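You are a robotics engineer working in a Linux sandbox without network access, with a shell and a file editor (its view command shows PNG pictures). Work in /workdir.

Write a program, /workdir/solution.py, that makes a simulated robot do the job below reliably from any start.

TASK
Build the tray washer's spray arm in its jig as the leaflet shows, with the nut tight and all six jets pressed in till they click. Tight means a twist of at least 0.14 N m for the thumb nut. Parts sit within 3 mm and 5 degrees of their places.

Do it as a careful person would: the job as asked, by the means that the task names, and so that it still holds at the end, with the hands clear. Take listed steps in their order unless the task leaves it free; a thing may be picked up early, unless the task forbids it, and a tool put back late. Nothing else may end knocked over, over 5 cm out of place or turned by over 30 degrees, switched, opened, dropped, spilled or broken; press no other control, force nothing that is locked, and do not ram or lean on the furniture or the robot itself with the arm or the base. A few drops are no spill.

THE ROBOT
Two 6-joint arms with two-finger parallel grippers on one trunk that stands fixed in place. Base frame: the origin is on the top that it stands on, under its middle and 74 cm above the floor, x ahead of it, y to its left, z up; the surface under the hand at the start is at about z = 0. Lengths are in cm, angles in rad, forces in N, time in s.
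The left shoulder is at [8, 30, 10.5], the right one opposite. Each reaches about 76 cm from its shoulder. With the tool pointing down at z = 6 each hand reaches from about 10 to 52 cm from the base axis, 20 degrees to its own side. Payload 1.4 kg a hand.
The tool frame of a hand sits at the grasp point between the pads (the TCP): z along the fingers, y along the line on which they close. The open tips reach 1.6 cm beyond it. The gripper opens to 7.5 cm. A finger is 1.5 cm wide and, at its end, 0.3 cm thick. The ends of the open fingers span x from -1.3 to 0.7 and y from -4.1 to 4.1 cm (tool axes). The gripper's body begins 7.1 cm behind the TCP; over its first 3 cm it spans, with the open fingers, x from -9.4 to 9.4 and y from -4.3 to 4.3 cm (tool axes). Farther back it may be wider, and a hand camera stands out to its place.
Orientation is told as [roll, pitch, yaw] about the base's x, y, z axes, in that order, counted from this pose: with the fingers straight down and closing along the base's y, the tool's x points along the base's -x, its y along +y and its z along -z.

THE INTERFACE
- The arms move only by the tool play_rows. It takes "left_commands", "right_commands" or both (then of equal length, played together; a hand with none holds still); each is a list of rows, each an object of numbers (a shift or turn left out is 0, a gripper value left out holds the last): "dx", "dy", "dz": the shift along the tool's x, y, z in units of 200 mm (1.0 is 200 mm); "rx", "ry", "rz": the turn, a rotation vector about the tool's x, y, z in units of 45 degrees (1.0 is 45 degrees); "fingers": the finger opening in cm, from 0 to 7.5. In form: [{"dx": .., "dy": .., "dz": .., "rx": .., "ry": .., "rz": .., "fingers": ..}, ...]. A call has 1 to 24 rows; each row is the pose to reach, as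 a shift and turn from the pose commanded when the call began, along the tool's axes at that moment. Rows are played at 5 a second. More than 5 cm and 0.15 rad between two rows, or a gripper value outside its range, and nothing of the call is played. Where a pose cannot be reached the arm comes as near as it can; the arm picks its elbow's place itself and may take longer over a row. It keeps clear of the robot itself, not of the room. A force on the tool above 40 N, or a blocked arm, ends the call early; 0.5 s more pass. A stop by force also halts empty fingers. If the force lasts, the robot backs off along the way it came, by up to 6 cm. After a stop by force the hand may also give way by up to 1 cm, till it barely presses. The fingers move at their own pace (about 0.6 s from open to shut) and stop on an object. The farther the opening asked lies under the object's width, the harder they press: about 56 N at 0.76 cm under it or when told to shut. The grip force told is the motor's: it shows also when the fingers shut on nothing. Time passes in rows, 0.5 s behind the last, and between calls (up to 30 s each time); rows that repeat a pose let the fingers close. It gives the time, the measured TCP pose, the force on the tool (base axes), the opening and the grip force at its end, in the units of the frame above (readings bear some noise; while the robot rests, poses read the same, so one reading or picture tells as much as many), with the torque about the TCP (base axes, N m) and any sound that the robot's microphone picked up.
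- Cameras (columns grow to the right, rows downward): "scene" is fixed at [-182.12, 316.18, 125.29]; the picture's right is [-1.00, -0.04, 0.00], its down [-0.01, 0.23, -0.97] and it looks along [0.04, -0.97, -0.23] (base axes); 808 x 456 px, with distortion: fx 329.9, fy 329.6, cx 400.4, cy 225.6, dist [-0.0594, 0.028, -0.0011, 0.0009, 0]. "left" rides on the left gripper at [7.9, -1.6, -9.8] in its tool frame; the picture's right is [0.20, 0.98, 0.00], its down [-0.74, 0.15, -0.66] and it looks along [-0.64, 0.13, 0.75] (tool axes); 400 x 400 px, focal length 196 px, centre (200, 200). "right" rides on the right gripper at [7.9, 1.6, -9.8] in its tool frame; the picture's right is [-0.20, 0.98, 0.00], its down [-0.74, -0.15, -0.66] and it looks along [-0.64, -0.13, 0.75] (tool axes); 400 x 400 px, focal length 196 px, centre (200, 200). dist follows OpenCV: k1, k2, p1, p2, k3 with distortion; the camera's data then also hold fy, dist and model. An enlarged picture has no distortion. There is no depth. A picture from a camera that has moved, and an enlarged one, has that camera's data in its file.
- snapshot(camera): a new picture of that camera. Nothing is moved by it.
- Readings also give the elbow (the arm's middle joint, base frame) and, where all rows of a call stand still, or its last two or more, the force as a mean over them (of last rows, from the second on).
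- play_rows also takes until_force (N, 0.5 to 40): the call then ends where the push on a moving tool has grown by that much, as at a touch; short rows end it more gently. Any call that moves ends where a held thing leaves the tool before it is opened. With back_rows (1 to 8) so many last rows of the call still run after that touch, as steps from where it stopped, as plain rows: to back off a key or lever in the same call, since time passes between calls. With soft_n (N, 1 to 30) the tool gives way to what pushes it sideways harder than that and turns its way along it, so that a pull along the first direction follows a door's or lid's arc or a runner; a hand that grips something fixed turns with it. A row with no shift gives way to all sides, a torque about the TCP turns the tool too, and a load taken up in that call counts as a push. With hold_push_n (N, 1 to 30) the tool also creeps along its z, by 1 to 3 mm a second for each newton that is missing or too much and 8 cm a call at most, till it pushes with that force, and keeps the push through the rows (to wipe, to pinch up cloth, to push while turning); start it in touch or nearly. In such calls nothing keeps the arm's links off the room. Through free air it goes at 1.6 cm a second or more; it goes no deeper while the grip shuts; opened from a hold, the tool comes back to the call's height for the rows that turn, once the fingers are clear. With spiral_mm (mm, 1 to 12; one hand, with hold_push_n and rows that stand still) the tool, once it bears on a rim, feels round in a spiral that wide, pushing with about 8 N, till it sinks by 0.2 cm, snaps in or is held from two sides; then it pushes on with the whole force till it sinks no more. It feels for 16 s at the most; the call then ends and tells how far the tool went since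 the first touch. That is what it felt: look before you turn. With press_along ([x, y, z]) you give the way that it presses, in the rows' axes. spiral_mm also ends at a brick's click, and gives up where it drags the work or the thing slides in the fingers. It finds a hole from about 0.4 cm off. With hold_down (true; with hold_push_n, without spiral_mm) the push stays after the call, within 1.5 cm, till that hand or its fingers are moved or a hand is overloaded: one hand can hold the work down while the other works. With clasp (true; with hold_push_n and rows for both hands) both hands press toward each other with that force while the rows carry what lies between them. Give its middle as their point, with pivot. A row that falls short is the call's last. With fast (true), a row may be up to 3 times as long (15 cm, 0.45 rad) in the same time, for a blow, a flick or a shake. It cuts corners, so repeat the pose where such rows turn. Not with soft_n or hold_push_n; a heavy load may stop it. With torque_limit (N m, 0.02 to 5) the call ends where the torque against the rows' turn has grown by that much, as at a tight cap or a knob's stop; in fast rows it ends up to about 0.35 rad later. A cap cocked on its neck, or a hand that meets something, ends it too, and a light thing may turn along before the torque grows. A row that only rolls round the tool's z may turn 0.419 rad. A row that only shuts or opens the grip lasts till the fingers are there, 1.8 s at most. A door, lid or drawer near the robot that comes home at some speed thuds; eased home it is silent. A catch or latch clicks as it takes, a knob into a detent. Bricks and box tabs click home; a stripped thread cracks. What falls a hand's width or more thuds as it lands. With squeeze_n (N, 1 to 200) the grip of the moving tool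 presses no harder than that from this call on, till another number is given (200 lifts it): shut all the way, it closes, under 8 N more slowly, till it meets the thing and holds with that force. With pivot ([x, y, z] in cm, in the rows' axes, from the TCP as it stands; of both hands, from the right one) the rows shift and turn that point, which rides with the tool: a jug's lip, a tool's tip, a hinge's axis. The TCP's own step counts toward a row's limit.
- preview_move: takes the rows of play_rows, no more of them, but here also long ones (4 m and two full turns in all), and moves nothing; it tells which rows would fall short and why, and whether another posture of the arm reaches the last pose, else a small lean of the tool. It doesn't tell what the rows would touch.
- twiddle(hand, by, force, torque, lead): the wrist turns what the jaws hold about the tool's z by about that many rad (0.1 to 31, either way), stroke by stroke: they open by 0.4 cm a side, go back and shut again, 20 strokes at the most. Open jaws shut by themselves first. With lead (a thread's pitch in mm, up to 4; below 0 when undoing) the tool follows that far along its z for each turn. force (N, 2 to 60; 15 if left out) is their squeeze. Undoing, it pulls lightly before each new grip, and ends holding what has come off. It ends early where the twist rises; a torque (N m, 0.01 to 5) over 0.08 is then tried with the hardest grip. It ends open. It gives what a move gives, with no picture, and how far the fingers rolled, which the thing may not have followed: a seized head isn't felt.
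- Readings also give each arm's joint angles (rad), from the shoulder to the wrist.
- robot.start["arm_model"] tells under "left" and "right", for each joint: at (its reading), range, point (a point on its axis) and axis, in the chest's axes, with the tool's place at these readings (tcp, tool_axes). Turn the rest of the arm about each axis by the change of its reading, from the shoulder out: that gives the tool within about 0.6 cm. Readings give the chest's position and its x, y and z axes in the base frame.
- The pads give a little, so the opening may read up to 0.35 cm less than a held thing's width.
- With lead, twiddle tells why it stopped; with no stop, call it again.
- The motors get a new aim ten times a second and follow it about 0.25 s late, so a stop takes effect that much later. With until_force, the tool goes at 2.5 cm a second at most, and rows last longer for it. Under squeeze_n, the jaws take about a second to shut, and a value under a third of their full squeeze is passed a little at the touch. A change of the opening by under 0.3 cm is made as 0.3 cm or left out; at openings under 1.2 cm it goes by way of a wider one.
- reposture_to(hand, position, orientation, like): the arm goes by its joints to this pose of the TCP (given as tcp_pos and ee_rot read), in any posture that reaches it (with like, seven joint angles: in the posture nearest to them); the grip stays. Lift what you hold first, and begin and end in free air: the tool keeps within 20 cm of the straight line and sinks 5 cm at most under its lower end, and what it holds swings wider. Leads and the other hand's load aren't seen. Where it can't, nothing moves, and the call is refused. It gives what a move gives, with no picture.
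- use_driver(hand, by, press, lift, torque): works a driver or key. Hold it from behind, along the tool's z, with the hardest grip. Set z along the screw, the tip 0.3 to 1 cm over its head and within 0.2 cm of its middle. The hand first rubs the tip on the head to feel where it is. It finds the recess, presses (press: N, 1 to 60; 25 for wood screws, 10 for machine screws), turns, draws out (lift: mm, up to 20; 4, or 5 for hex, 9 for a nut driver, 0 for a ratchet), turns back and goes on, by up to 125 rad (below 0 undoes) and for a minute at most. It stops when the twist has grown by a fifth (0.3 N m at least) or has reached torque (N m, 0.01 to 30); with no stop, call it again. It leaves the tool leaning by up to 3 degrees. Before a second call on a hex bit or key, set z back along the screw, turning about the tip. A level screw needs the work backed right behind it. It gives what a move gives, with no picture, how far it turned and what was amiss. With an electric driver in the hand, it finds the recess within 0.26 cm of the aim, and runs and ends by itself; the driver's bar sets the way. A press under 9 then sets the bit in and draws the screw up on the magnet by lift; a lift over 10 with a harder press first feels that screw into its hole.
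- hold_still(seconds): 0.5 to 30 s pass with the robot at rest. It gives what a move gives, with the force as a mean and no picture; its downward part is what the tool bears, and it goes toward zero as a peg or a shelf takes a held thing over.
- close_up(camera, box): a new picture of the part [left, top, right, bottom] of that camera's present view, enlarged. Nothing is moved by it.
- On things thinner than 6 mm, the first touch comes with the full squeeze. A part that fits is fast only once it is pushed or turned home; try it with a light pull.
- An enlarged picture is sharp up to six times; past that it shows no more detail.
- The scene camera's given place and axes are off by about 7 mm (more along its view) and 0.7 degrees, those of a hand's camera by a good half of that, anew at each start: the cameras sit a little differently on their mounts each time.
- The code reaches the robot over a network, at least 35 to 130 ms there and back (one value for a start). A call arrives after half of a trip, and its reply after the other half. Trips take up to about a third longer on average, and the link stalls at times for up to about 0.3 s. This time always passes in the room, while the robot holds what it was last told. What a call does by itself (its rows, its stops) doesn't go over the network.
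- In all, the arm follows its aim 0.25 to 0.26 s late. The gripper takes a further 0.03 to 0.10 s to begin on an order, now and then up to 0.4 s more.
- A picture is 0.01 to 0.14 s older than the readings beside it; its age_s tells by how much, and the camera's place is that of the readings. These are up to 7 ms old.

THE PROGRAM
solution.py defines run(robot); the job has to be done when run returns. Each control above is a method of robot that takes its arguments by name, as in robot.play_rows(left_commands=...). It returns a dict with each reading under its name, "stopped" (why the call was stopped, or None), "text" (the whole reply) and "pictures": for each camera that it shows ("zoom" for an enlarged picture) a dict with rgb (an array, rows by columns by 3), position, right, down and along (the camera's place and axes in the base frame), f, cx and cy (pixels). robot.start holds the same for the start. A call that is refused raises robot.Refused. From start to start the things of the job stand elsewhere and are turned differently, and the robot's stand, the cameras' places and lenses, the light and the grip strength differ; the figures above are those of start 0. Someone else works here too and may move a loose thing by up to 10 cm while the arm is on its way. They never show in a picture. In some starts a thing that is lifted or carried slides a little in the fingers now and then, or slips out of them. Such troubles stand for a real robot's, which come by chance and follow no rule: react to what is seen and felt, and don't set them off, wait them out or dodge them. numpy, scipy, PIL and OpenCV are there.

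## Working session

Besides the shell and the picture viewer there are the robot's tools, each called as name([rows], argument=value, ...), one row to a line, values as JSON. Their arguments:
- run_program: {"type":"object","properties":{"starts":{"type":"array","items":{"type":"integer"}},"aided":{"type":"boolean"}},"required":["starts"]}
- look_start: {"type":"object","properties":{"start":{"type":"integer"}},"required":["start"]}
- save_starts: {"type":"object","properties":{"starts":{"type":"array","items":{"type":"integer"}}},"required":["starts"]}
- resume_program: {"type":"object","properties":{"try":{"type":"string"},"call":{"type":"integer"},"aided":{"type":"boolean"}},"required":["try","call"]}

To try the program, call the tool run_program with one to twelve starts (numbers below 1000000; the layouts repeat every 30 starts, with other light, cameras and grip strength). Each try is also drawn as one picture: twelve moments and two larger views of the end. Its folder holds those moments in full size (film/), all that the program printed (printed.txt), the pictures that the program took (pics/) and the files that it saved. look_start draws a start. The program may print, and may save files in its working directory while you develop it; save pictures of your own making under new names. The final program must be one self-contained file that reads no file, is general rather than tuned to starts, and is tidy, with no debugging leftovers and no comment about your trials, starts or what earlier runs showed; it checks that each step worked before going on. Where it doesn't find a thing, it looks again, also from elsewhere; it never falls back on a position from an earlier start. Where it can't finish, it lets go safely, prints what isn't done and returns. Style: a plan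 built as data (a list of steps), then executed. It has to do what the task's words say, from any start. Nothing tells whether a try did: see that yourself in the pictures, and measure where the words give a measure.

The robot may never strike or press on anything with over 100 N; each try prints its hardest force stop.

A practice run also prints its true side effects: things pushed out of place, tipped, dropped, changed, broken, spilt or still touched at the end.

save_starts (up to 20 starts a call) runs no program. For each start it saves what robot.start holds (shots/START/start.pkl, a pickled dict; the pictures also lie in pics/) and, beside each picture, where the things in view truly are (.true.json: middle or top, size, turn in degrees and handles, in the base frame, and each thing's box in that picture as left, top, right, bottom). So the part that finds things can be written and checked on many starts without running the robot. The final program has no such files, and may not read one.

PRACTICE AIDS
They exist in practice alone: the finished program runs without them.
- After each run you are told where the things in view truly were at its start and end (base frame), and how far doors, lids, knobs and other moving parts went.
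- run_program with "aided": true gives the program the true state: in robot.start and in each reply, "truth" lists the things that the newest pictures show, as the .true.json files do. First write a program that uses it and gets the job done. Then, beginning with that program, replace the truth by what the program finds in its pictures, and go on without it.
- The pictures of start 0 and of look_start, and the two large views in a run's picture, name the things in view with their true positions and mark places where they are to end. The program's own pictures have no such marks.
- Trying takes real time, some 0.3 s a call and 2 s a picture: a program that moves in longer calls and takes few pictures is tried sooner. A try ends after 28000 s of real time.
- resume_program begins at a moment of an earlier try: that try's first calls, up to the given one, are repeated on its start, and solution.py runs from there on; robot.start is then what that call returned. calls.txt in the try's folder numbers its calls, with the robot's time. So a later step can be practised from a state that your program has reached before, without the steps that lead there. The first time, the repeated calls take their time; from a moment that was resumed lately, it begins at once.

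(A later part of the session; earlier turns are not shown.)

```bash
cd /workdir && cat src/b_models.py && cat src/e_finding.py
```

```text
# ------------------------------------------------------------------------------------------------
# The things of the job and the gripper
# ------------------------------------------------------------------------------------------------

LYING = turn(Y * PI / 2)            # takes a body about z to one about x
PLATE, SEAT, TUBE_SIDE, TUBE_END = 1.2, 3.8, 2.6, 18.0
HOLES = {"blue jet": (-10.5, -5.5, 5.5, 10.5), "red jet": (-16.2, 16.2)}
JETS = {"blue jet": dict(tip=0.3, stem=0.44, length=0.9, radius=0.955, body=1.3, cap=0.56),
        "red jet": dict(tip=0.435, stem=0.575, length=1.8, radius=1.1, body=1.3, cap=0.69)}
JET_HEIGHT = 1.8                    # from a jet's shoulder to its top
PLUG, HEAD = 3.3, 1.5               # lengths of a stopper's two parts
TIP = 1.35                          # the fingers' ends on the tool's z
PAD = np.array([-0.05, 0, TIP - 0.55])          # the point of the pads that a grasp aims with


def jet_shape(tip, stem, length, radius, body, cap):
    return Shape([lathe((tip, -length), (stem, 0.19 - length), (stem, 0), (radius, 0),
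                        (radius, body), (cap, JET_HEIGHT), corners=24)],
                 [(circle(0.21, z=JET_HEIGHT, corners=12), Z)], blunt=0.75)


def stopper_shape():
    sections = [(0.905, 1.27, -HEAD), (0.905, 1.27, 0), (0.94, 0.955, 0), (0.94, 0.955, PLUG - 0.3),
                (0.79, 0.78, PLUG)]
    body = stack(*[(-h, h, -w, w, z) for h, w, z in sections])
    return Shape([carry(LYING, body)], [(circle(0.66, x=1.88, z=0.94), Z)])


def tube_shape(upright=True):
    half = TUBE_SIDE / 2
    holes = [(0, 0.85)] + [(x, JETS[k]["stem"] + 0.035) for k in HOLES for x in HOLES[k]]
    holes = [(circle(r, x=x, z=TUBE_SIDE, corners=24), 0.3) for x, r in holes if upright]
    bore = block(1.98, 1.98, 0, 1)[0]
    rims = [(carry(shift(end * TUBE_END, 0, half) @ LYING, bore), end * X) for end in (-1, 1)]
    return Shape([block(2 * TUBE_END, TUBE_SIDE, 0, TUBE_SIDE)], rims, holes, step=0.25,
                 visible=lambda x, y, z: z > (0.2 if upright else -1), shiny=True, glancing=(-0.06, 0.17))


def axle_shape(lowest):
    shaft = lathe((0.8, 1.34), (0.8, 5.0), (0.645, 5.3), (0.395, 5.3), (0.395, 6.62), (0.295, 6.8),
                  corners=24)
    return Shape([block(3.54, 3.54, 0, 1.34), shaft], visible=lambda x, y, z: z > lowest, shiny=True)


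def jig_shape():
    wall = stack((1.86, 2.45, -1.845, 1.845, PLATE), (1.86, 2.45, -1.845, 1.845, 1.81),
                 (2.11, 2.45, -1.845, 1.845, 2.19))
    seat = stack((12.8, 13.97, -1.37, 1.37, PLATE), (12.8, 13.97, -1.37, 1.37, SEAT - 0.02))
    ear = stack((12.8, 13.97, 1.37, 2.05, PLATE), (12.8, 13.97, 1.37, 2.05, 4.71),
                (12.8, 13.97, 1.775, 2.05, 5.31))
    end = [seat, ear, ear * [1, -1, 1], block(2.28, 2.35, 0, 0.42, x=15.95)]
    bodies = [block(29.61, 7.87, 0, PLATE)] + [carry(turn(Z * k * PI / 2), wall) for k in range(4)]
    bodies += [carry(turn(Z * k * PI), body) for k in range(2) for body in end]
    return Shape(bodies, step=0.25, visible=lambda x, y, z: z > 0.2)


# Sections of a finger: way back from its end, x of both edges, y of the pad at both, thickness.
FINGER = np.array([(0.0, 0.7, -0.52, 0, 0, 0.285), (2.725, 0.71, -2.83, 0.04, 0.07, 0.77),
                   (5.1, 0.75, -4.97, 0.1, 0.235, 1.73), (7.04, 0.88, -9.3, 0.35, 0.67, 2.4),
                   (8.05, 0.88, -9.3, 0.35, 0.67, 2.4)])


@functools.lru_cache(maxsize=64)
def gripper_shape(gap):
    """Both fingers at an opening."""
    finger = np.array([[(far, pad_far, -back), (near, pad, -back), (near, outer, -back),
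                        (far, outer, -back)] for back, near, far, pad, pad_far, outer in FINGER])
    finger += [0, gap / 2, TIP]
    return Shape([finger, finger * [1, -1, 1]], step=0.25, visible=lambda x, y, z: z > -6.3)


def gripper_points(camera):
    """Points on the shut gripper, the way each moves as it opens, and the spare room it needs."""
    finger = []
    for back in (0, 0.35, 0.8, 1.3, 2, 2.7, 3.5, 4.3, 5.1, 6, 7):
        near, far, pad, _, outer = (np.interp(back, FINGER[:, 0], column) for column in FINGER.T[1:])
        finger += [(x, y, TIP - back) for x in np.linspace(far, near, 3 + int(back))
                   for y in (pad, outer)]
    finger = np.array(finger)
    palm = [(x, y, z) for x in np.linspace(-9.4, 1.3, 7) for y in np.linspace(-5.6, 5.6, 7)
            for z in (-6.6, -10.0) if z > -7 or abs(y) > 5 or abs(x + 4.05) > 5]
    lens = carry(camera, list(itertools.product((-1.4, 0, 1.4), (-1.4, 0, 1.4), (-2.2, 0.3))))
    rest = np.vstack([palm, circle(4, -4.4, 0, -13, 12), lens])
    points = np.vstack([finger, finger * [1, -1, 1], rest])
    opening = np.repeat([Y / 2, -Y / 2, 0 * Y], [len(finger), len(finger), len(rest)], axis=0)
    return points, opening, 0.03 * (TIP - points[:, 2])


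PALM = Shape([stack((-9.4, 1.3, -5.6, 5.6, -11.0), (-9.4, 1.3, -5.6, 5.6, -6.6))], step=1.0)
SITE = Shape([block(43, 8.6, -1, 9)], step=4.0)     # the room that the work in the jig takes

SHAPES = {
    "jig": jig_shape(),
    "tube": tube_shape(),
    "axle": axle_shape(0.2),
    "ring": Shape([lathe((1.64, 0), (1.7, 0.06), (1.7, 1.14), (1.64, 1.2))],
                  [(circle(0.85, z=1.2), Z)]),
    "nut": Shape([lathe((0.87, 0), (0.87, 0.53), (1.52, 0.53), (1.52, 1.52), (1.45, 1.6))],
                 [(circle(0.437, z=1.6, corners=16), Z)]),
    "stopper": stopper_shape(),
    "holder": Shape([block(15.2, 10, 0, 2.4)], step=0.4),
    "leaflet": Shape([stack((-9.65, 9.65, -21, 21, 0), (5.3, 5.9, -21, 21, 26.5))], step=1.0,
                     visible=lambda x, y, z: x < -9.5 + 0.565 * z),
    "pole": Shape([lathe((5.8, 0), (5.8, 4.5), corners=16), lathe((4.5, 4.5), (4.5, 45), corners=8)],
                  step=1.0),
    "foot": Shape([block(7.6, 20.4, 0, 2.1), lathe((4.6, 2.1), (4.6, 15), corners=8)], step=1.0),
    "guard": Shape([block(4.2, 18, -2, 4.8), lathe((4.5, -2), (4.5, 15.5), corners=12) + 0.5 * X],
                   step=4.0),       # round a foot: the robot does not let a hand in there
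    **{kind: jet_shape(**size) for kind, size in JETS.items()},
}
ROLLED_TUBE = tube_shape(upright=False)
FITTED = {"axle": axle_shape(1.4)}  # shapes of which less shows once they are in their seat
COLOURS = {"axle": "yellow", "stopper": "yellow", "blue jet": "blue", "red jet": "red",
           "ring": "white", "nut": "black"}
COUNTS = {"axle": 1, "ring": 1, "nut": 1, "stopper": 2, "blue jet": 4, "red jet": 2}
ROUND = ("ring", "nut", *JETS)      # the same at any turn about their z


def toppled(kind, rotation):
    """The pose of a thing that lies on the table, turned so, with its middle over the origin."""
    x, y, _ = carry(rotation, SHAPES[kind].middle)
    return shift(-x, -y, -carry(rotation, SHAPES[kind].corners)[:, 2].min()) @ rotation


# The ways in which a thing can lie: first the usual one, then those that a fall may leave it in.
RESTS = {kind: [np.eye(4)] for kind in SHAPES}
RESTS["stopper"] = [shift(z=0.94)]
RESTS.update({kind: [shift(-0.6, 0, size["radius"]) @ LYING] for kind, size in JETS.items()})
for _kind, _turns in {
        "axle": [turn(Y * 1.83)], "ring": [LYING], "nut": [LYING, turn(Y * PI)],
        "stopper": [turn(Y * 0.1) @ turn(X * PI / 2), turn(Y * 0.1) @ turn(-X * PI / 2),
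                    turn(X * PI), inv(LYING)],
        "tube": [turn(X * PI / 2), turn(-X * PI / 2), turn(X * PI)],
        **{kind: [turn(Y * PI), turn(Y * 2.245)] for kind in JETS}}.items():
    RESTS[_kind] += [toppled(_kind, rotation) for rotation in _turns]


def spot_at(x, y, yaw, z=0.0):
    return shift(x, y, z) @ turn(Z * yaw)


def off_rest(kind, place):
    """The least turn that makes a thing lie in its usual way."""
    up, usual = place[2, :3], RESTS[kind][0][2, :3]
    if kind in ROUND:
        return abs(np.arccos(np.clip(up[2], -1, 1)) - np.arccos(usual[2]))
    return np.arccos(np.clip(up @ usual, -1, 1))


# ------------------------------------------------------------------------------------------------
# Finding things in the pictures of a survey
# ------------------------------------------------------------------------------------------------

def calibrate_joints(belief, arms, pictures):
    """Estimates the joints' offsets from points of the room that show in two pictures."""
    sift, features = cv2.SIFT_create(contrastThreshold=0.02), []
    for picture in pictures:
        grey = cv2.cvtColor(picture.rgb, cv2.COLOR_RGB2GRAY)
        points, marks = sift.detectAndCompute(grey, picture.room().astype(np.uint8))
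        features.append((picture.rays(np.array([p.pt for p in points]).reshape(-1, 2)), marks))
    matches = []
    for (i, (a, marks_a)), (j, (b, marks_b)) in itertools.combinations(enumerate(features), 2):
        if min(len(a), len(b)) > 5 and norm((pictures[i].camera - pictures[j].camera)[:3, 3]) > 3:
            pairs = cv2.BFMatcher().knnMatch(marks_a, marks_b, 2)
            good = [m for m, second in pairs if m.distance < 0.72 * second.distance]
            if len(good) > 5:
                matches += [np.r_[i, j, a[m.queryIdx], b[m.trainIdx]] for m in good]
    matches = np.array(matches)

    def misses():
        cameras = np.array([picture.camera for picture in pictures])
        first, second = cameras[matches[:, 0].astype(int)], cameras[matches[:, 1].astype(int)]
        a = (first[:, :3, :3] @ matches[:, 2:5, None])[..., 0]
        b = (second[:, :3, :3] @ matches[:, 5:8, None])[..., 0]
        base = unit(first[:, :3, 3] - second[:, :3, 3])
        lines = np.c_[(np.cross(base, a)[:, None] @ second[:, :3, :2])[:, 0],
                      (np.cross(base, b)[:, None] @ first[:, :3, :2])[:, 0]]
        return pictures[0].f * np.sum(np.cross(base, a) * b, axis=1) / norm(lines, axis=1)

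    estimates = [estimate for arm in arms for estimate in (arm.stand, arm.offset, arm.mount)]
    belief.absorb(lambda: misses() / 8, estimates, widths=(4, 2, 1, 0.5, 0.25, 0.2, 0.2))
    for arm in arms:
        arm.offset.loosen(0.008)


CELL = 0.4
GRID = np.stack(np.meshgrid(np.arange(-12, 88, CELL), np.arange(-80, 80, CELL), 1.0, indexing="ij"),
                axis=-1)[:, :, 0].astype(np.float32)


class TopView:
    """Pictures laid over a grid on the table, each weighed by how well it shows a cell."""

    def __init__(self, pictures):
        self.pictures, self.pixels, self.weights = pictures, [], []
        for picture in pictures:
            points = carry(inv(picture.camera).astype(np.float32), GRID)
            pixels = picture.project(points).astype(np.float32)
            seen = picture.inside(pixels) & (points[..., 2] > 3)
            seen &= sample(picture.room().astype(np.uint8), pixels) > 0
            self.pixels.append(pixels)
            self.weights.append(seen * (30 / norm(points, axis=-1)) ** 4)

    def mean(self, images, doubt=0.01):
        """The mean of one image for each picture; nan in an image leaves that pixel out."""
        total, weight = 0, doubt
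        for image, pixels, weights in zip(images, self.pixels, self.weights):
            values = sample(image, pixels)
            total = total + weights * np.nan_to_num(values)
            weight = weight + weights * np.isfinite(values)
        return total / weight

    def within(self, corners, margin):
        """The cells that lie within the outline of some points."""
        cells = (corners[:, :2] - GRID[0, 0, :2]) / CELL
        mask = np.zeros(GRID.shape[:2], np.uint8)
        cv2.fillConvexPoly(mask, cv2.convexHull(np.round(cells[:, ::-1]).astype(np.int32, order="C")), 1)
        return cv2.distanceTransform(1 - mask, cv2.DIST_L2, 3) * CELL <= margin

    def matches(self, image, boxes, yaws, count):
        """The best (x, y, yaw) for a pattern of boxes (x0, x1, y0, y1, weight)."""
        xs, ys = np.meshgrid(*[np.arange(-62, 63) * CELL] * 2, indexing="ij")
        found = []
        for yaw in yaws:
            u, v = xs * np.cos(yaw) + ys * np.sin(yaw), ys * np.cos(yaw) - xs * np.sin(yaw)
            masks = [((u >= x0) & (u <= x1) & (v >= y0) & (v <= y1), weight)
                     for x0, x1, y0, y1, weight in boxes]
            pattern = sum(weight * mask / mask.sum() for mask, weight in masks)
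            scores = cv2.filter2D(image, -1, pattern.astype(np.float32))
            for _ in range(2):
                cell = np.unravel_index(scores.argmax(), scores.shape)
                found.append((scores[cell], *GRID[cell][:2], yaw))
                cv2.circle(scores, (int(cell[1]), int(cell[0])), 20, -1, -1)
        best = []
        for _, x, y, yaw in sorted(found, reverse=True):
            if all(np.hypot(x - a, y - b) > 4 or abs(np.sin(yaw - c)) > 0.3 for a, b, c in best):
                best.append((x, y, yaw))
        return best[:count]


def framed(length, width):
    """The pattern of a rectangle with free table round it."""
    a, b = length / 2, width / 2
    return [(-a, a, -b, b, 1), (-a, a, b + 0.6, b + 2, -0.35), (-a, a, -b - 2, -b - 0.6, -0.35),
            (a + 0.6, a + 2, -b, b, -0.15), (-a - 2, -a - 0.6, -b, b, -0.15)]


PATTERNS = {"jig": framed(30, 8), "tube": framed(36, 2.6), "holder": framed(15.2, 10),
            "leaflet": [(-9, -4, -21, 21, 1), (-12, -10, -21, 21, -0.5),
                        (-11, -7, 22, 24, -0.25), (-11, -7, -24, -22, -0.25)]}


BERTH = {"leaflet": 0.5, "pole": 0.3}       # extra room to keep from things

# Spreads along and about x, y and z: of a first sighting, and of what may happen to a thing unseen.
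ROUGHLY = np.array([0.7, 0.7, 0.4, 0.06, 0.06, 0.3])
NUDGED = np.array([0.4, 0.4, 0.1, 0.02, 0.02, 0.1])
SLID = np.array([0.3, 0.03, 0.3, 0.01, 0.2, 0.02])
SEATED = np.array([0.05, 0.05, 0.02, 0.002, 0.002, 0.003])


def room_among(things, points, spare):
    """For each row of points, the least room that they leave to some things, less their spare."""
    room = np.full(len(points), 5.0)
    for thing in things:
        corners, grown = thing.corners, 3 + spare[:, None]
        near = ((points > corners.min(0) - grown) & (points < corners.max(0) + grown)).all(-1)
        which, point = np.nonzero(near)
        if len(which):
            distance = thing.shape.distance(carry(inv(thing.pose), points[which, point]))
            np.minimum.at(room, which, distance - spare[point] - BERTH.get(thing.kind, 0))
    return room


class Scene:
    """All that is known of the arms and the things."""

    def __init__(self, start):
        self.belief = Belief()
        self.arms = [Arm(self.belief, start, name) for name in ("left", "right")]
        self.things = [Thing(self.belief, "pole", np.eye(4), 1e-3)]
        feet = [shift(*arm.foot[:2, 3]) for arm in self.arms]
        self.things += [Thing(self.belief, "foot", foot, 1e-3) for foot in feet]
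        self.guards = [Thing(Belief(), "guard", foot, 0.0) for foot in feet]
        self.table, self.fallen = None, set()       # fallen: the kinds that may lie in any way
        for arm in self.arms:
            tones = Picture(arm, start["pictures"][arm.name]).table_tones()
< truncated lines 290-356 >
...belief.covariance.copy()
            slack()
            second = self.fit(picture, thing)
            if (credit(second) > max(least, credit(fit) + (-0.02 if strained else 0.07))
                    and second.evidence > 0.93 * fit.evidence):
                fit = second
            else:
                self.belief.covariance = kept
        if credit(fit) > least:
            self.accept(picture, thing, fit)
        return credit(fit) > least

    def measure_fingers(self, picture):
        mount = picture.arm.mount
        fit = Fit(picture, gripper_shape(picture.gap), None, inv(mount.value),
                  self.belief.doubt(lambda: inv(mount.value), [mount]), [])
        if fit.quality > 0.5:
            residuals = fit.residuals()
            self.belief.absorb(lambda: residuals(inv(mount.value)), [mount])
        return fit.quality > 0.5

    def best_views(self, pictures, shape, place):
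        """The pictures that show a good part of a thing, the best first."""
        ranked = []
        for picture in pictures:
            T = inv(picture.camera) @ place
            points = carry(T, shape.points[::1 + len(shape.points) // 80])
            seen = picture.inside(picture.project(points)) & (points[:, 2] > 3)
            for other, where in self.blockers(picture, shape, T):
                if other is not shape:
                    seen &= ~other.hides(carry(inv(where), points), inv(where)[:3, 3], 0)
            if seen.mean() > 0.3:
                ranked.append((seen.mean() ** 2 * picture.f / norm(points.mean(0)), picture))
        return [picture for _, picture in sorted(ranked, key=lambda entry: -entry[0])]

    def find_large(self, pictures):
        """Finds those of the large things that are not known yet."""
        top = TopView(pictures)
        taken = top.mean([2 * p.shows("grey") - 1 for p in pictures]).astype(np.float32) / 2
        if self.table is None:
            bare = (cv2.blur(taken, (9, 9)) < -0.35).astype(np.uint8)
            _, labels, sizes, _ = cv2.connectedComponentsWithStats(bare)
            large = (sizes[labels, cv2.CC_STAT_AREA] > 2500) & (bare > 0)
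            self.table = top.within(GRID[large], 2.5)
        for kind, pattern in PATTERNS.items():
            if self.one(kind):
                continue
            for thing in self.things:
                taken[top.within(thing.corners, 0.5)] = -0.1
            yaws = np.arange(0, 2 * PI if kind == "leaflet" else PI, PI / 45)
            thing, tried = Thing(self.belief, kind, np.eye(4), 1.0), []
            spread = (1.2, 1.2, 0.01 if kind in ("jig", "tube") else 0.3, 0.002, 0.002, 0.04)
            for x, y, yaw in top.matches(taken, pattern, yaws, 3):
                thing.put(spot_at(x, y, yaw), spread)
                views = self.best_views(pictures, thing.shape, thing.pose)
                fits = [self.fit(picture, thing).quality for picture in views[:4]]
                tried.append((sum(fits) / max(len(fits), 2), thing.pose, views))
            quality, place, views = max(tried, key=lambda entry: entry[0])
            say("#", kind, np.array([t[0] for t in tried]))
            if quality > 0.35:
                thing.put(place, spread)
                self.things.append(thing)
                got = [self.measure(picture, thing, 0.4) for picture in views[:12]]
                say("#  ", np.array(got) * 1)

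    def unexplained(self, picture, colour, but=()):
        """How far pixels are of a colour; nan where the gripper or a known thing is in view."""
        back = inv(picture.camera)
        known = [(thing.shape, back @ thing.pose) for thing in self.things if thing not in but
                 and (thing.kind != "jig" or colour in ("white", "black"))]
        return np.where(picture.room() & ~picture.cover(known, 2), picture.shows(colour), np.nan)

    def recognise(self, pictures, kinds, spot, reach, but=()):
        """The (quality, kind, pose) of the small thing that shows within reach of a spot."""
        colour, guesses, floor = COLOURS[kinds[0]], [], self.floor(spot)
        views = []
        for picture in pictures:
            share = picture.shows(colour)
            open_share = self.unexplained(picture, colour, but)
            views.append((picture, np.where(np.isnan(open_share), 0.3 * share - 0.3, 2 * share - 1)
                          .astype(np.float32), inv(picture.camera)))
        for kind in kinds:
            for number, rest in enumerate(RESTS[kind]):
                upright = abs(rest[2, 2]) > 0.99 and kind != "stopper"
                for yaw in np.arange(24 if not upright else 1 if kind in ROUND else 6) * PI / 12:
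                    place = spot_at(spot[0], spot[1], yaw, floor) @ rest
                    score, middle, spots = 0.0, carry(place, SHAPES[kind].middle), []
                    for picture, signs, back in views:
                        seen = carry(back, middle)
                        scale = picture.f / norm(seen)
                        area, step = picture.best_overlap(signs, SHAPES[kind], back @ place,
                                                          reach * scale)
                        score += area / scale ** 2
                        spots.append(picture.ground(picture.project(seen) + step, middle[2]))
                    guesses.append((score, kind, number, yaw, (spots[0] - middle)[:2] + spot[:2]))
        guesses.sort(key=lambda guess: -guess[0])
        tried, (picture, _, back) = [], views[0]
        for score, kind, number, yaw, (x, y) in guesses:
            share = max(score, 0) / max(guesses[0][0], 1e-6)
            alike = [t[4] for t in tried if t[1] == kind and t[3] == number]
            if (share > 0.5 or not tried) and len(alike) < 3 and all(np.cos(yaw - np.array(alike)) < 0.8):
                place = spot_at(x, y, yaw, self.floor((x, y))) @ RESTS[kind][number]
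                root = np.kron(np.eye(2), place[:3, :3].T) * (0.3, 0.3, 0.4, 0.06, 0.06, 0.15)
                fit = Fit(picture, SHAPES[kind], colour, back @ place, root @ root.T,
                          self.blockers(picture, SHAPES[kind], back @ place, but))
                odds = 1.0 if number == 0 else 0.95 if kind in self.fallen else 0.8
                tried.append((fit.quality * share * odds, kind, place, number, yaw))
        say("#   ", ["%s%d %.2f %d" % (t[1], t[3], t[0], np.degrees(t[4]))
                     for t in sorted(tried, key=lambda t: -t[0])[:4]])
        return max(tried, key=lambda entry: entry[0])[:3]

    def identify(self, pictures, thing):
        """Finds anew of which kind a small thing is, and how it lies, from close pictures; gives how
        well that fits."""
        kinds = [kind for kind in COLOURS if COLOURS[kind] == COLOURS[thing.kind]]
        _, thing.kind, place = self.recognise(pictures, kinds, thing.middle, 2.0, [thing])
        picture, thing.shape, tried = pictures[0], SHAPES[thing.kind], []
        ray = (picture.camera - place)[:3, 3]
        for raised, height, tilt, odds in ((0, 0.02, 0.005, 1), (0.4, 0.4, 0.2, 0.9),
                                           (1.4, 0.5, 0.2, 0.88)):
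            spread = (0.4, 0.4, height, tilt, tilt, 0.15)
            thing.put(pose(raised * ray / ray[2]) @ place, spread)
            fit = self.fit(picture, thing)
            tried.append((odds * fit.quality, fit, thing.value, spread))
        quality, fit, place, spread = max(tried, key=lambda entry: entry[0])
        thing.put(place, spread)
        thing.stir((1, 1, 0, 0, 0, 0.5))
        if quality > 0.5:
            self.accept(picture, thing, fit)
        return quality

    def identify_tube(self, pictures, tube):
        """Finds where the tube lies, and from its holes on which side if it may have rolled."""
        def spot():
            return spot_at(*tube.middle[:2], np.arctan2(tube.pose[1, 0], tube.pose[0, 0]))

        def holes_shown(picture, rest):
            T, score = inv(picture.camera) @ spot() @ rest, 0.0
            for x, side in [(0, -1)] + [(x, 1) for x in sum(HOLES.values(), (0,))]:
                points = carry(T, [(x + way, 0, TUBE_SIDE * (side > 0))
                                   for way in (0, -0.4, 0.4, -1.5, 1.5)])
                pixels = picture.project(points)
                if (side * T[:3, 2] @ unit(points[0]) < -0.3 and picture.inside(pixels).all()
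                        and sample(picture.room().astype(np.uint8), pixels).all()):
                    light = sample(picture.tones(1), pixels)[:, 0]
                    score += ramp(light[3:].min() - light[:3].min(), 0.2, 0.6) - 0.5
            return score

        rolled = "tube" in self.fallen
        if rolled:
            tube.shape = ROLLED_TUBE
            tube.put(spot(), (0.6, 0.6, 0.02, 0.002, 0.002, 0.04))
        found = self.measure(pictures[0], tube, 0.4, lambda: tube.stir(NUDGED))
        if found and rolled:
            scores = [sum(holes_shown(picture, rest) for picture in pictures) for rest in RESTS["tube"]]
            say("# holes", np.array(scores))
            tube.put(spot() @ RESTS["tube"][np.argmax(scores)], (0.3, 0.3, 0.02, 0.002, 0.002, 0.02))
            tube.shape = ROLLED_TUBE if tube.rest else SHAPES["tube"]
        return float(found)

    def find_small(self, pictures, colours):
        """Adds the small things of these colours that show and are not known yet."""
        top = TopView(pictures)
        allowed = self.table.copy()
        for thing in self.every("pole", "foot", "leaflet"):
            allowed &= ~top.within(thing.corners, 0.5)
        for colour in colours:
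            left, kinds = allowed.copy(), [k for k in COLOURS if COLOURS[k] == colour]
            for _ in range(12):
                missing = [k for k in kinds if len(self.every(k)) < COUNTS[k]]
                if not missing:
                    break
                votes = top.mean([self.unexplained(p, colour) for p in pictures]).astype(np.float32)
                if colour in ("white", "black"):
                    votes = cv2.blur(votes, (6, 6)) - 1.5 * cv2.blur(votes, (21, 21))
                else:
                    votes = cv2.blur(votes, (3, 3))
                cell = np.unravel_index((votes * left).argmax(), votes.shape)
                spot = GRID[cell].astype(float)
                if votes[cell] * left[cell] < 0.15:
                    break
                left &= norm(GRID - spot, axis=-1) > 1.2
                views = self.best_views(pictures, SHAPES["nut"], shift(*spot[:2], self.floor(spot)))
                if views:
                    quality, kind, place = self.recognise(views[:3], kinds, spot, 2.0)
                    say("#", colour, spot, round(votes[cell], 2), kind, round(quality, 2))
                    if quality > 0.35:
                        self.things.append(Thing(self.belief, kind, place, ROUGHLY))

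    def missing(self):
        """The colours of which a part is not known."""
        return list(dict.fromkeys(COLOURS[k] for k in COUNTS if len(self.every(k)) < COUNTS[k]))

    def loose(self):
        return [t for t in self.every("tube", *COUNTS) if t.seat is None and t.hand is None]

    def neighbour(self, thing, within):
        """The loose part that lies nearest to a thing, if any lies within a distance."""
        points = carry(thing.pose, thing.shape.points[::3])
        gaps = {other: other.shape.distance(carry(inv(other.pose), points)).min()
                for other in self.loose() if other is not thing}
        return min((other for other in gaps if gaps[other] < within), key=gaps.get, default=None)

    def blame_neighbour(self, thing, within):
        other = self.neighbour(thing, within)
        if other:
            other.in_the_way = True

    def is_gone(self, picture, thing):
        """Whether the picture shows a thing's place well, but not its colour there."""
        T = inv(picture.camera) @ thing.pose
        middle = carry(T, thing.shape.middle)
        if middle[2] < 5 or norm(middle) > 35 or not picture.inside(picture.project(middle), 15):
            return False
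        whole = picture.cover([(thing.shape, T)])
        nearer = [(shape, place) for shape, place in self.blockers(picture, thing.shape, T, [thing])
                  if shape.hides(carry(inv(place) @ T, thing.shape.points[::10]),
                                 inv(place)[:3, 3], 0).mean() > 0.2]
        free = whole & picture.room() & ~picture.cover(nearer)
        colour = COLOURS.get(thing.kind, "grey")
        for other in {"red", "blue", "yellow"} - {colour}:
            free &= picture.shows(other) < 0.5
        return free.sum() > 0.6 * whole.sum() and picture.shows(colour)[free].mean() < 0.25

    def review(self, pictures, but=None):
        """Brings what is known up to date with some pictures of the camera's whole view."""
        for picture in pictures:
            for thing in self.every(*PATTERNS):
                if thing.hand is None and self.best_views([picture], thing.shape, thing.pose):
                    self.measure(picture, thing, 0.55, picture.arm.stray if thing.kind == "jig" or thing.seat
                                 else functools.partial(thing.stir, 2 * NUDGED))
            for thing in self.loose():
                if thing is not but and self.is_gone(picture, thing):
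                    say("# gone", thing.kind, thing.middle)
                    self.things.remove(thing)
        if not all(map(self.one, PATTERNS)):
            self.find_large(pictures)
        if self.missing():
            self.find_small(pictures, self.missing())

    def room(self, points, spare, but):
        return room_among([t for t in self.things if t.hand is None and t not in but], points, spare)

    def clearance(self, arm, joints, gaps, load=None, but=()):
        """For each posture, the room that the arm leaves to the table, and to the things."""
        links = arm.chain.links(joints + arm.offset.value + arm.drift.value)
        stand = arm.stand.value @ inv(arm.foot)
        tools = stand @ links[-1] @ arm.chain.tool
        points, opening, spare = arm.body
        points = points + np.broadcast_to(gaps, len(joints))[:, None, None] * opening
        guarded = room_among(self.guards, carry(arm.chain.forward(joints), points[:, ::3]),
                             np.where(opening[::3, 1], 2.0, 1.0))
        if load is not None:
            extra = carry(load.value, load.shape.points[::1 + len(load.shape.points) // 150])
            points = np.concatenate([points, np.broadcast_to(extra, (len(joints),) + extra.shape)], 1)
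            spare = np.r_[spare, np.zeros(len(extra))]
        elbow, bend = arm.chain.point[2:4]
        balls = [(links[3], arm.chain.wrist), (links[2], bend), (links[2], (elbow + bend) / 2)]
        balls = np.stack([(stand @ link @ np.r_[point, 1])[:, :3] for link, point in balls], 1)
        points, spare = np.concatenate([carry(tools, points), balls], 1), np.r_[spare, 5, 5, 5]
        return (points[..., 2] - spare).min(1), np.minimum(self.room(points, spare, but), guarded)
```

```bash
cd /workdir && cat src/h_handling.py
```

```text
# ------------------------------------------------------------------------------------------------
# Handling the parts
# ------------------------------------------------------------------------------------------------

FULL_GRIP = 200                     # lifts the limit on the squeeze
EMPTY = 0.5                         # an opening at which the fingers hold nothing
# The push that tells a hole from its rim, and the hardest push of each try at a firm fit.  The red
# jets' holes lie beyond the jig's rests, where a hard push would tip the tube.
PROBE = {"stopper": 18, "blue jet": 23, "red jet": 12}
PUSHES = {"stopper": (33, 36, 38), "blue jet": (33, 36, 38), "red jet": (23, 26, 30)}
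HOPS = np.vstack([np.zeros(3), circle(0.22, corners=6), circle(0.42, corners=9)])
FLEX = 0.04                         # how far the readings run ahead of the pads, per newton
TWIST = 0.33                        # the nut's 0.14 N m, the wrist's friction, and a reserve


class Hands(Body):
    """What the robot can do with a single part."""

    def look(self, arm, thing, least=0.5):
        """Measures a thing in an enlarged picture; tells whether it is where it was expected."""
        picture = self.snap(arm) if thing.kind == "tube" else self.zoom(arm, thing.corners)
        return self.scene.measure(picture, thing, least,
                                  lambda: thing.stir(SLID if thing.hand else NUDGED))

    def inspect(self, thing):
        """Takes a close look at how a loose thing lies; if it may have toppled, from two sides."""
        scene, pictures = self.scene, []
        for _ in range(2):
            arm, tool = self.planner.viewpoint(thing, [picture.camera[:3, 3] for picture in pictures])
            if arm is None:
                scene.things.remove(thing)
                raise Trouble(f"no hand can look at the {thing.kind}")
            self.travel(arm, tool, 6.0)
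            whole = self.snap(arm)
            scene.review([whole], but=thing)
            if thing.kind == "tube":
                pictures.insert(0, whole)
                quality = scene.identify_tube(pictures, thing)
            else:
                pictures.insert(0, self.zoom(arm, thing.corners, 1.8))
                quality = scene.identify(pictures, thing)
            if quality < 0.4 or quality > 0.8 and thing.rest == 0 and thing.kind not in scene.fallen:
                break
        if quality <= 0.5:
            scene.things.remove(thing)
            scene.blame_neighbour(thing, 1.5)
            raise Trouble(f"the {thing.kind} is not where it seemed to be")
        thing.inspected = True

    def pick(self, arm, thing, grasp):
        """Takes a thing from where it lies and lifts it."""
        def over(height):
            return shift(z=height) @ thing.pose @ grasp.tool

        thing.inspected = False
        thing.tried.append((arm, grasp.tool))
        self.travel(arm, over(LIFT), self.planner.opening(arm, thing, grasp))
        arm.way_out = arm.joints
        if not self.look(arm, thing):
            raise Trouble(f"the {thing.kind} does not lie as expected")
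        self.glide(arm, over(LIFT), 0.3)
        for height, within in ((1.6, 0.15), (0, 0.08)):
            if self.glide(arm, over(height), within, rounds=4, until_force=20):
                raise Trouble("the fingers have met something")
            self.look(arm, thing)
        self.glide(arm, over(0), 0.1, rounds=2)
        say("# at grasp", six(inv(over(0)) @ arm.pose))
        if norm((over(0) - arm.pose)[:3, 3]) > 0.6:
            raise Trouble(f"the hand does not get to the {thing.kind}")
        self.grip(arm, thing, grasp)
        taken = arm.pose
        self.withdraw(arm, LIFT * Z)
        if arm.gap < EMPTY or grasp.square and not self.has_hold(arm, thing):
            self.set_down(arm, thing, taken, taken @ inv(grasp.tool))
            raise Trouble(f"the {thing.kind} has slipped in the fingers")

    def grip(self, arm, thing, grasp):
        """Shuts the fingers, which centres the thing between them."""
        self.set_fingers(arm, 0)
        if arm.gap < EMPTY:
            raise Trouble(f"the fingers have missed the {thing.kind}")
        width = arm.gap + 0.12
        thing.pass_to(arm)
        say("# grip", thing.kind, arm.gap, grasp.width, six(thing.value @ grasp.tool))
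        thing.grasp = grasp._replace(width=width, square=grasp.square and abs(width - grasp.width) < 0.35)
        if thing.grasp.square:
            thing.stir((0.04, 0.6, 0.04, 0.08, 0.03, 0.4))
            self.scene.belief.absorb(
                lambda: six(thing.value @ grasp.tool)[1::2] / (0.03, 0.015, 0.015), [thing])

    def has_hold(self, arm, thing):
        """Finds out how a thing sits in the fingers; tells whether it is still square in them."""
        thing.stir(0.06 * SLID)
        if not (thing.grasp.square and abs(arm.gap + 0.12 - thing.grasp.width) < 0.35
                and self.look(arm, thing)):
            thing.grasp = thing.grasp._replace(square=False)
        return thing.grasp.square

    def withdraw(self, arm, way):
        self.glide(arm, pose(way) @ arm.pose, 0.5, rounds=2)
        arm.way_out = None

    def let_go(self, arm, thing):
        """Opens the fingers a little."""
        self.ease(arm)
        thing.pass_to(None)
        self.set_fingers(arm, max(thing.grasp.width, arm.gap) + 0.8)

    def touch(self, arm, tool, direction, end, steered):
        """Moves in short steps along a line of poses, tool(way left), till the way left is down to
        an end or the tool bears on something.  Beyond steered it lets itself be led aside.  Gives
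        the way left."""
        def left():
            return (tool(0) - arm.pose)[:3, 3] @ direction

        friction, lag = 1.0, 0.0
        while left() > end + 0.03 and lag < 1.7:
            before = left()
            step = min(before - end + 0.08, 0.3 if before > steered - 0.6 else 0.6)
            target = tool(before - step)
            if before < steered:
                target[:3, 3] = arm.pose[:3, 3] + step * direction
            stopped = self.step_to(arm, target)
            moved, push = before - left(), -arm.force @ direction
            lag = max(lag + step - moved, 0)
            say("#  touch left %.2f lag %.2f" % (left(), lag), six(inv(tool(left())) @ arm.pose),
                arm.force)
            if stopped or (moved < step / 2 and push > friction + 4):
                break
            if moved > step / 2:
                friction = np.clip(push, 1, 4)
        return left()

    def push(self, arm, tool, direction, hardest):
        """Pushes on along a line of poses, harder and harder, till the part snaps in or has slid
        to its end.  Gives the way left."""
        def left():
            return (tool(0) - arm.pose)[:3, 3] @ direction

        force, sliding = max(-arm.force @ direction, 5), np.inf
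        while force < hardest + 1 and "snap" not in self.heard:
            before = left()
            if before < -0.4 - FLEX * force or (before < 0 and force > sliding + 7):
                break
            posture = arm.joints_for(tool(before - 0.15))
            stopped = self.bear(arm, posture + arm.chain.lead(posture, force * direction))
            say("#  push %.0f left %.2f" % (force, left()), six(inv(tool(left())) @ arm.pose),
                arm.force, self.heard)
            if stopped:
                break
            if before - left() > 0.25:
                sliding = force
            else:
                force += 2
        self.ease(arm)
        say("# eased %.2f" % left(), arm.force)
        return -np.inf if "snap" in self.heard else left()

    def lay_down(self, arm, thing, spot):
        """Carries a held thing to a spot on the table and lays it down."""
        tool = spot @ thing.grasp.laid
        self.travel(arm, shift(z=LIFT) @ tool)
        self.set_down(arm, thing, tool, tool @ inv(thing.grasp.tool))
        thing.inspected = (thing.kind not in self.scene.fallen and off_rest(thing.kind, thing.pose) < 0.1
                           and self.look(arm, thing, 0.7))
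        thing.in_the_way, thing.tried = False, []

    def set_down(self, arm, thing, tool, place):
        """Lowers the tool toward a pose till the held thing bears, lets go, draws out a finger that
        lies under it, and rises again."""
        def over(height):
            return shift(z=height) @ tool

        arm.way_out = arm.joints
        if arm.gap < EMPTY:
            raise Trouble(f"the {thing.kind} has slipped out of the fingers")
        if thing.grasp.square:
            sag = -carry(tool @ thing.value, thing.shape.corners)[:, 2].min()
            self.glide(arm, over(0.7 + max(sag, 0)), 0.2, rounds=2)
        self.touch(arm, over, -Z, -0.4, 0.3)
        self.let_go(arm, thing)
        thing.put(place, (0.4, 0.4, 0.03, 0.01, 0.01, 0.1))
        if abs(tool[2, 1]) > 0.5:
            self.glide(arm, arm.pose @ shift(z=-2.5), 0.5, rounds=2)
        self.withdraw(arm, LIFT * Z)

    def sight(self, arm, thing, seat, reach=2.2, slack=None):
        """Measures a part and its seat in one picture; tells whether both were there."""
        reach = max(reach, 0.7 * thing.shape.radius)
        spots = [seat.pose(0, before)[:3, 3] + seat.base.pose[:3, :3] @ side
                 for before in (0, seat.mouth) for side in (reach * X, -reach * X, 2.2 * Y, -2.2 * Y)]
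        picture = self.zoom(arm, np.vstack(spots + [thing.pose[:3, 3]]), 0.3)
        others = self.scene.every("jig") + seat.things + self.scene.fitted("nut", "stopper", *JETS)
        found = [self.scene.measure(picture, other, slack=slack if other is seat.base else None)
                 for other in dict.fromkeys(others) if other is not thing]
        slack = functools.partial(thing.stir, SLID) if thing.hand else None
        return self.scene.measure(picture, thing, slack=slack) and any(found)

    def approach(self, arm, thing, seat, tool):
        """Carries a held part to its seat; a jet stops first where it does not hide its hole."""
        stops = [tool(seat.clear + 1.3)]
        if thing.kind in JETS:
            back = unit((stops[0] @ arm.mount.value)[:3, 1] * (1, 1, 0))
            aside = np.array([pose(way * back + 1.3 * Z) @ stops[0] for way in (3.0, 2.0)])
            stops = [*aside[np.isfinite(self.planner.rate(arm, aside, arm.gap, Z, [thing]))], *stops]
        self.travel(arm, stops[0])
        arm.way_out = arm.joints
        if not self.has_hold(arm, thing):
            raise Trouble(f"the {thing.kind} has slipped in the fingers")
        self.scene.settle()
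        self.scene.review([self.snap(arm)])
        if len(stops) > 1:
            self.sight(arm, thing, seat, 4.0, arm.stray)
            self.glide(arm, tool(seat.clear + 1.3), 0.2, rounds=2)
            arm.way_out = arm.joints

    def line_up(self, arm, thing, seat, tool):
        """Brings a held part in line with its seat, just short of it."""
        for before in (0.9, 0.6, 0.4, 0.3, 0.3, 0.3):
            thing.stir(0.06 * SLID)
            wide = before > 0.5 or seat.mouth < seat.clear
            if not self.sight(arm, thing, seat, 6.2 if wide else 2.2) and before < 0.5:
                raise Trouble(f"the {thing.kind} and its seat do not show")
            miss = norm(np.cross((tool(0) - arm.pose)[:3, 3], seat.direction))
            say("# miss", miss)
            if before < 0.35 and miss < 0.07:
                break
            self.glide(arm, tool(seat.clear + before), 0.05, rounds=2)
        mark("aimed")

    def enter(self, arm, thing, seat, tool):
        """Starts a part into its seat; where it meets the rim, it tries a little to each side.
        Gives the line of poses that has led in, and the way left."""
        def line(before):
            return pose(aside) @ tool(before)

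        direction, entered = seat.direction, min(seat.stop + 0.25, seat.mouth - 0.3)
        self.heard, left = "", seat.clear
        for aside in carry(swing(Z, direction), HOPS if thing.setbacks else HOPS[:7]):
            if aside.any():
                say("# hop", aside)
                self.glide(arm, line(left + 0.45), 0.05, rounds=3)
            left = self.touch(arm, line, direction, seat.stop - 0.4, seat.mouth - 0.1)
            if seat.firm:
                tries = min(thing.setbacks, 2)
                pushed = self.push(arm, line, direction, PUSHES[thing.kind][tries] if left < entered
                                   else PROBE[thing.kind] * (1 + 0.25 * tries))
                if pushed < left - 0.25:
                    return line, pushed
                if pushed < seat.mouth - 0.75:
                    raise Trouble(f"the {thing.kind} is wedged in its seat")
            elif left < entered:
                return line, left
            self.ease(arm)
        raise Trouble(f"the {thing.kind} does not go in")

    def hangs_back(self, arm, thing, seat):
        """Whether a picture shows that a part has given way in the fingers instead of going in."""
        thing.stir(SLID)
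        return self.sight(arm, thing, seat) and seat.way_left(thing) > seat.mouth - 0.15

    def insert(self, arm, thing, seat, angle):
        """Brings a held part home into its seat, lets it go and checks how it sits."""
        def tool(before):
            return seat.pose(angle, before) @ inv(thing.value)

        thing.angle = angle
        self.approach(arm, thing, seat, tool)
        self.line_up(arm, thing, seat, tool)
        line, left = self.enter(arm, thing, seat, tool)
        pushes = PUSHES.get(thing.kind, (0,))
        for hardest in pushes:
            if (seat.firm and (left > 0 or thing.kind in JETS)
                    and self.push(arm, line, seat.direction, hardest) > seat.mouth - 1.2
                    and self.hangs_back(arm, thing, seat)):
                raise Trouble(f"the {thing.kind} is stuck before its seat")
            self.let_go(arm, thing)
            self.withdraw(arm, 2.5 * Z)
            left = self.check_seat(arm, thing, seat, 0 if seat.firm else seat.stop)
            home = "snap" in self.heard if thing.kind in JETS else left < seat.limit
            if home or left > seat.mouth or hardest == pushes[-1]:
                break
            arm.way_out = arm.joints
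            self.glide(arm, thing.pose @ thing.grasp.tool, 0.1, until_force=20)
            self.grip(arm, thing, thing.grasp)
        if not home and not (seat.firm and left < seat.mouth - 0.25):
            thing.stir(ROUGHLY)
            raise Trouble(f"the {thing.kind} does not sit as it should")
        if not home:
            print(f"A {thing.kind} is in its hole, but it may not be all the way home.")
        thing.seat = seat

    def check_seat(self, arm, thing, seat, guess):
        """Measures how far before its end a part is in its seat; inf if it does not show there."""
        self.scene.settle()
        thing.shape = FITTED.get(thing.kind, thing.shape)
        for retry in (False, True):
            if retry:
                self.glide(arm, shift(z=1.5) @ arm.pose, 0.5, rounds=1)
            self.scene.belief.recast(thing, lambda: seat.pose(thing.angle, guess), seat.things)
            thing.loosen(np.r_[np.where(seat.way, 0.2 + retry, 0.05), 0.01, 0.01,
                               0.03 / thing.shape.radius])
            if self.sight(arm, thing, seat):
                say("# seated", six(inv(seat.pose(thing.angle)) @ thing.pose))
                return seat.way_left(thing)
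        return np.inf

    def screw(self, nut):
        """Turns the nut down its thread, stroke by stroke, till it is tight."""
        seat, hold = nut.seat, grasps("nut")[0].tool
        arm, turns = self.planner.stroke(nut, hold)
        left = seat.way_left(nut)
        if len(turns) < 6:
            raise Trouble("no hand can turn the nut")

        def tool(angle, above=0.0):
            return seat.pose(angle, max(left, 0) + above) @ hold

        def sweep(angles, **options):
            return self.play(arm, arm.joints_for(np.array([tool(a) for a in angles])), **options)

        self.travel(arm, tool(turns[0], 2.5), 4.4)
        arm.way_out = arm.joints
        for _ in range(int(70 / (turns[0] - turns[-1]))):
            left = self.check_seat(arm, nut, seat, left)
            if left > 1.2:
                raise Trouble("the nut is not on its thread")
            self.glide(arm, tool(turns[0]), 0.1, rounds=3)
            self.set_fingers(arm, 0, squeeze_n=36)
            if left > 0.35:
                self.step_to(arm, shift(z=-0.45) @ arm.pose)
            stopped = sweep(turns[1:], torque_limit=0.2)
            angle = turns[np.argmin([norm(tool(a) - arm.pose) for a in turns])]
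            say("# stroke", left, stopped, angle - turns[0], arm.torque, arm.force)
            tight = bool(stopped) and self.twist(arm, seat, angle - turns[-1])
            self.set_fingers(arm, 4.4, squeeze_n=FULL_GRIP)
            if tight:
                self.withdraw(arm, 2.5 * Z)
                return min(left, self.check_seat(arm, nut, seat, 0)) < 0.3
            sweep(turns[turns >= angle][::-1])
            self.glide(arm, tool(turns[0]), 0.15, rounds=2)
        raise Trouble("the nut does not get tight")

    def twist(self, arm, seat, most):
        """Turns the nut on in small steps; tells whether it takes the twist for tight."""
        self.set_fingers(arm, 0, squeeze_n=FULL_GRIP)
        axis = seat.pose(0)
        for _ in range(min(int(most / 0.04) + 3, 16)):
            say("#  twist", arm.torque)
            if arm.torque[2] > TWIST:
                return True
            self.step_to(arm, axis @ turn(-Z * 0.04) @ inv(axis) @ arm.pose)
        return False
```

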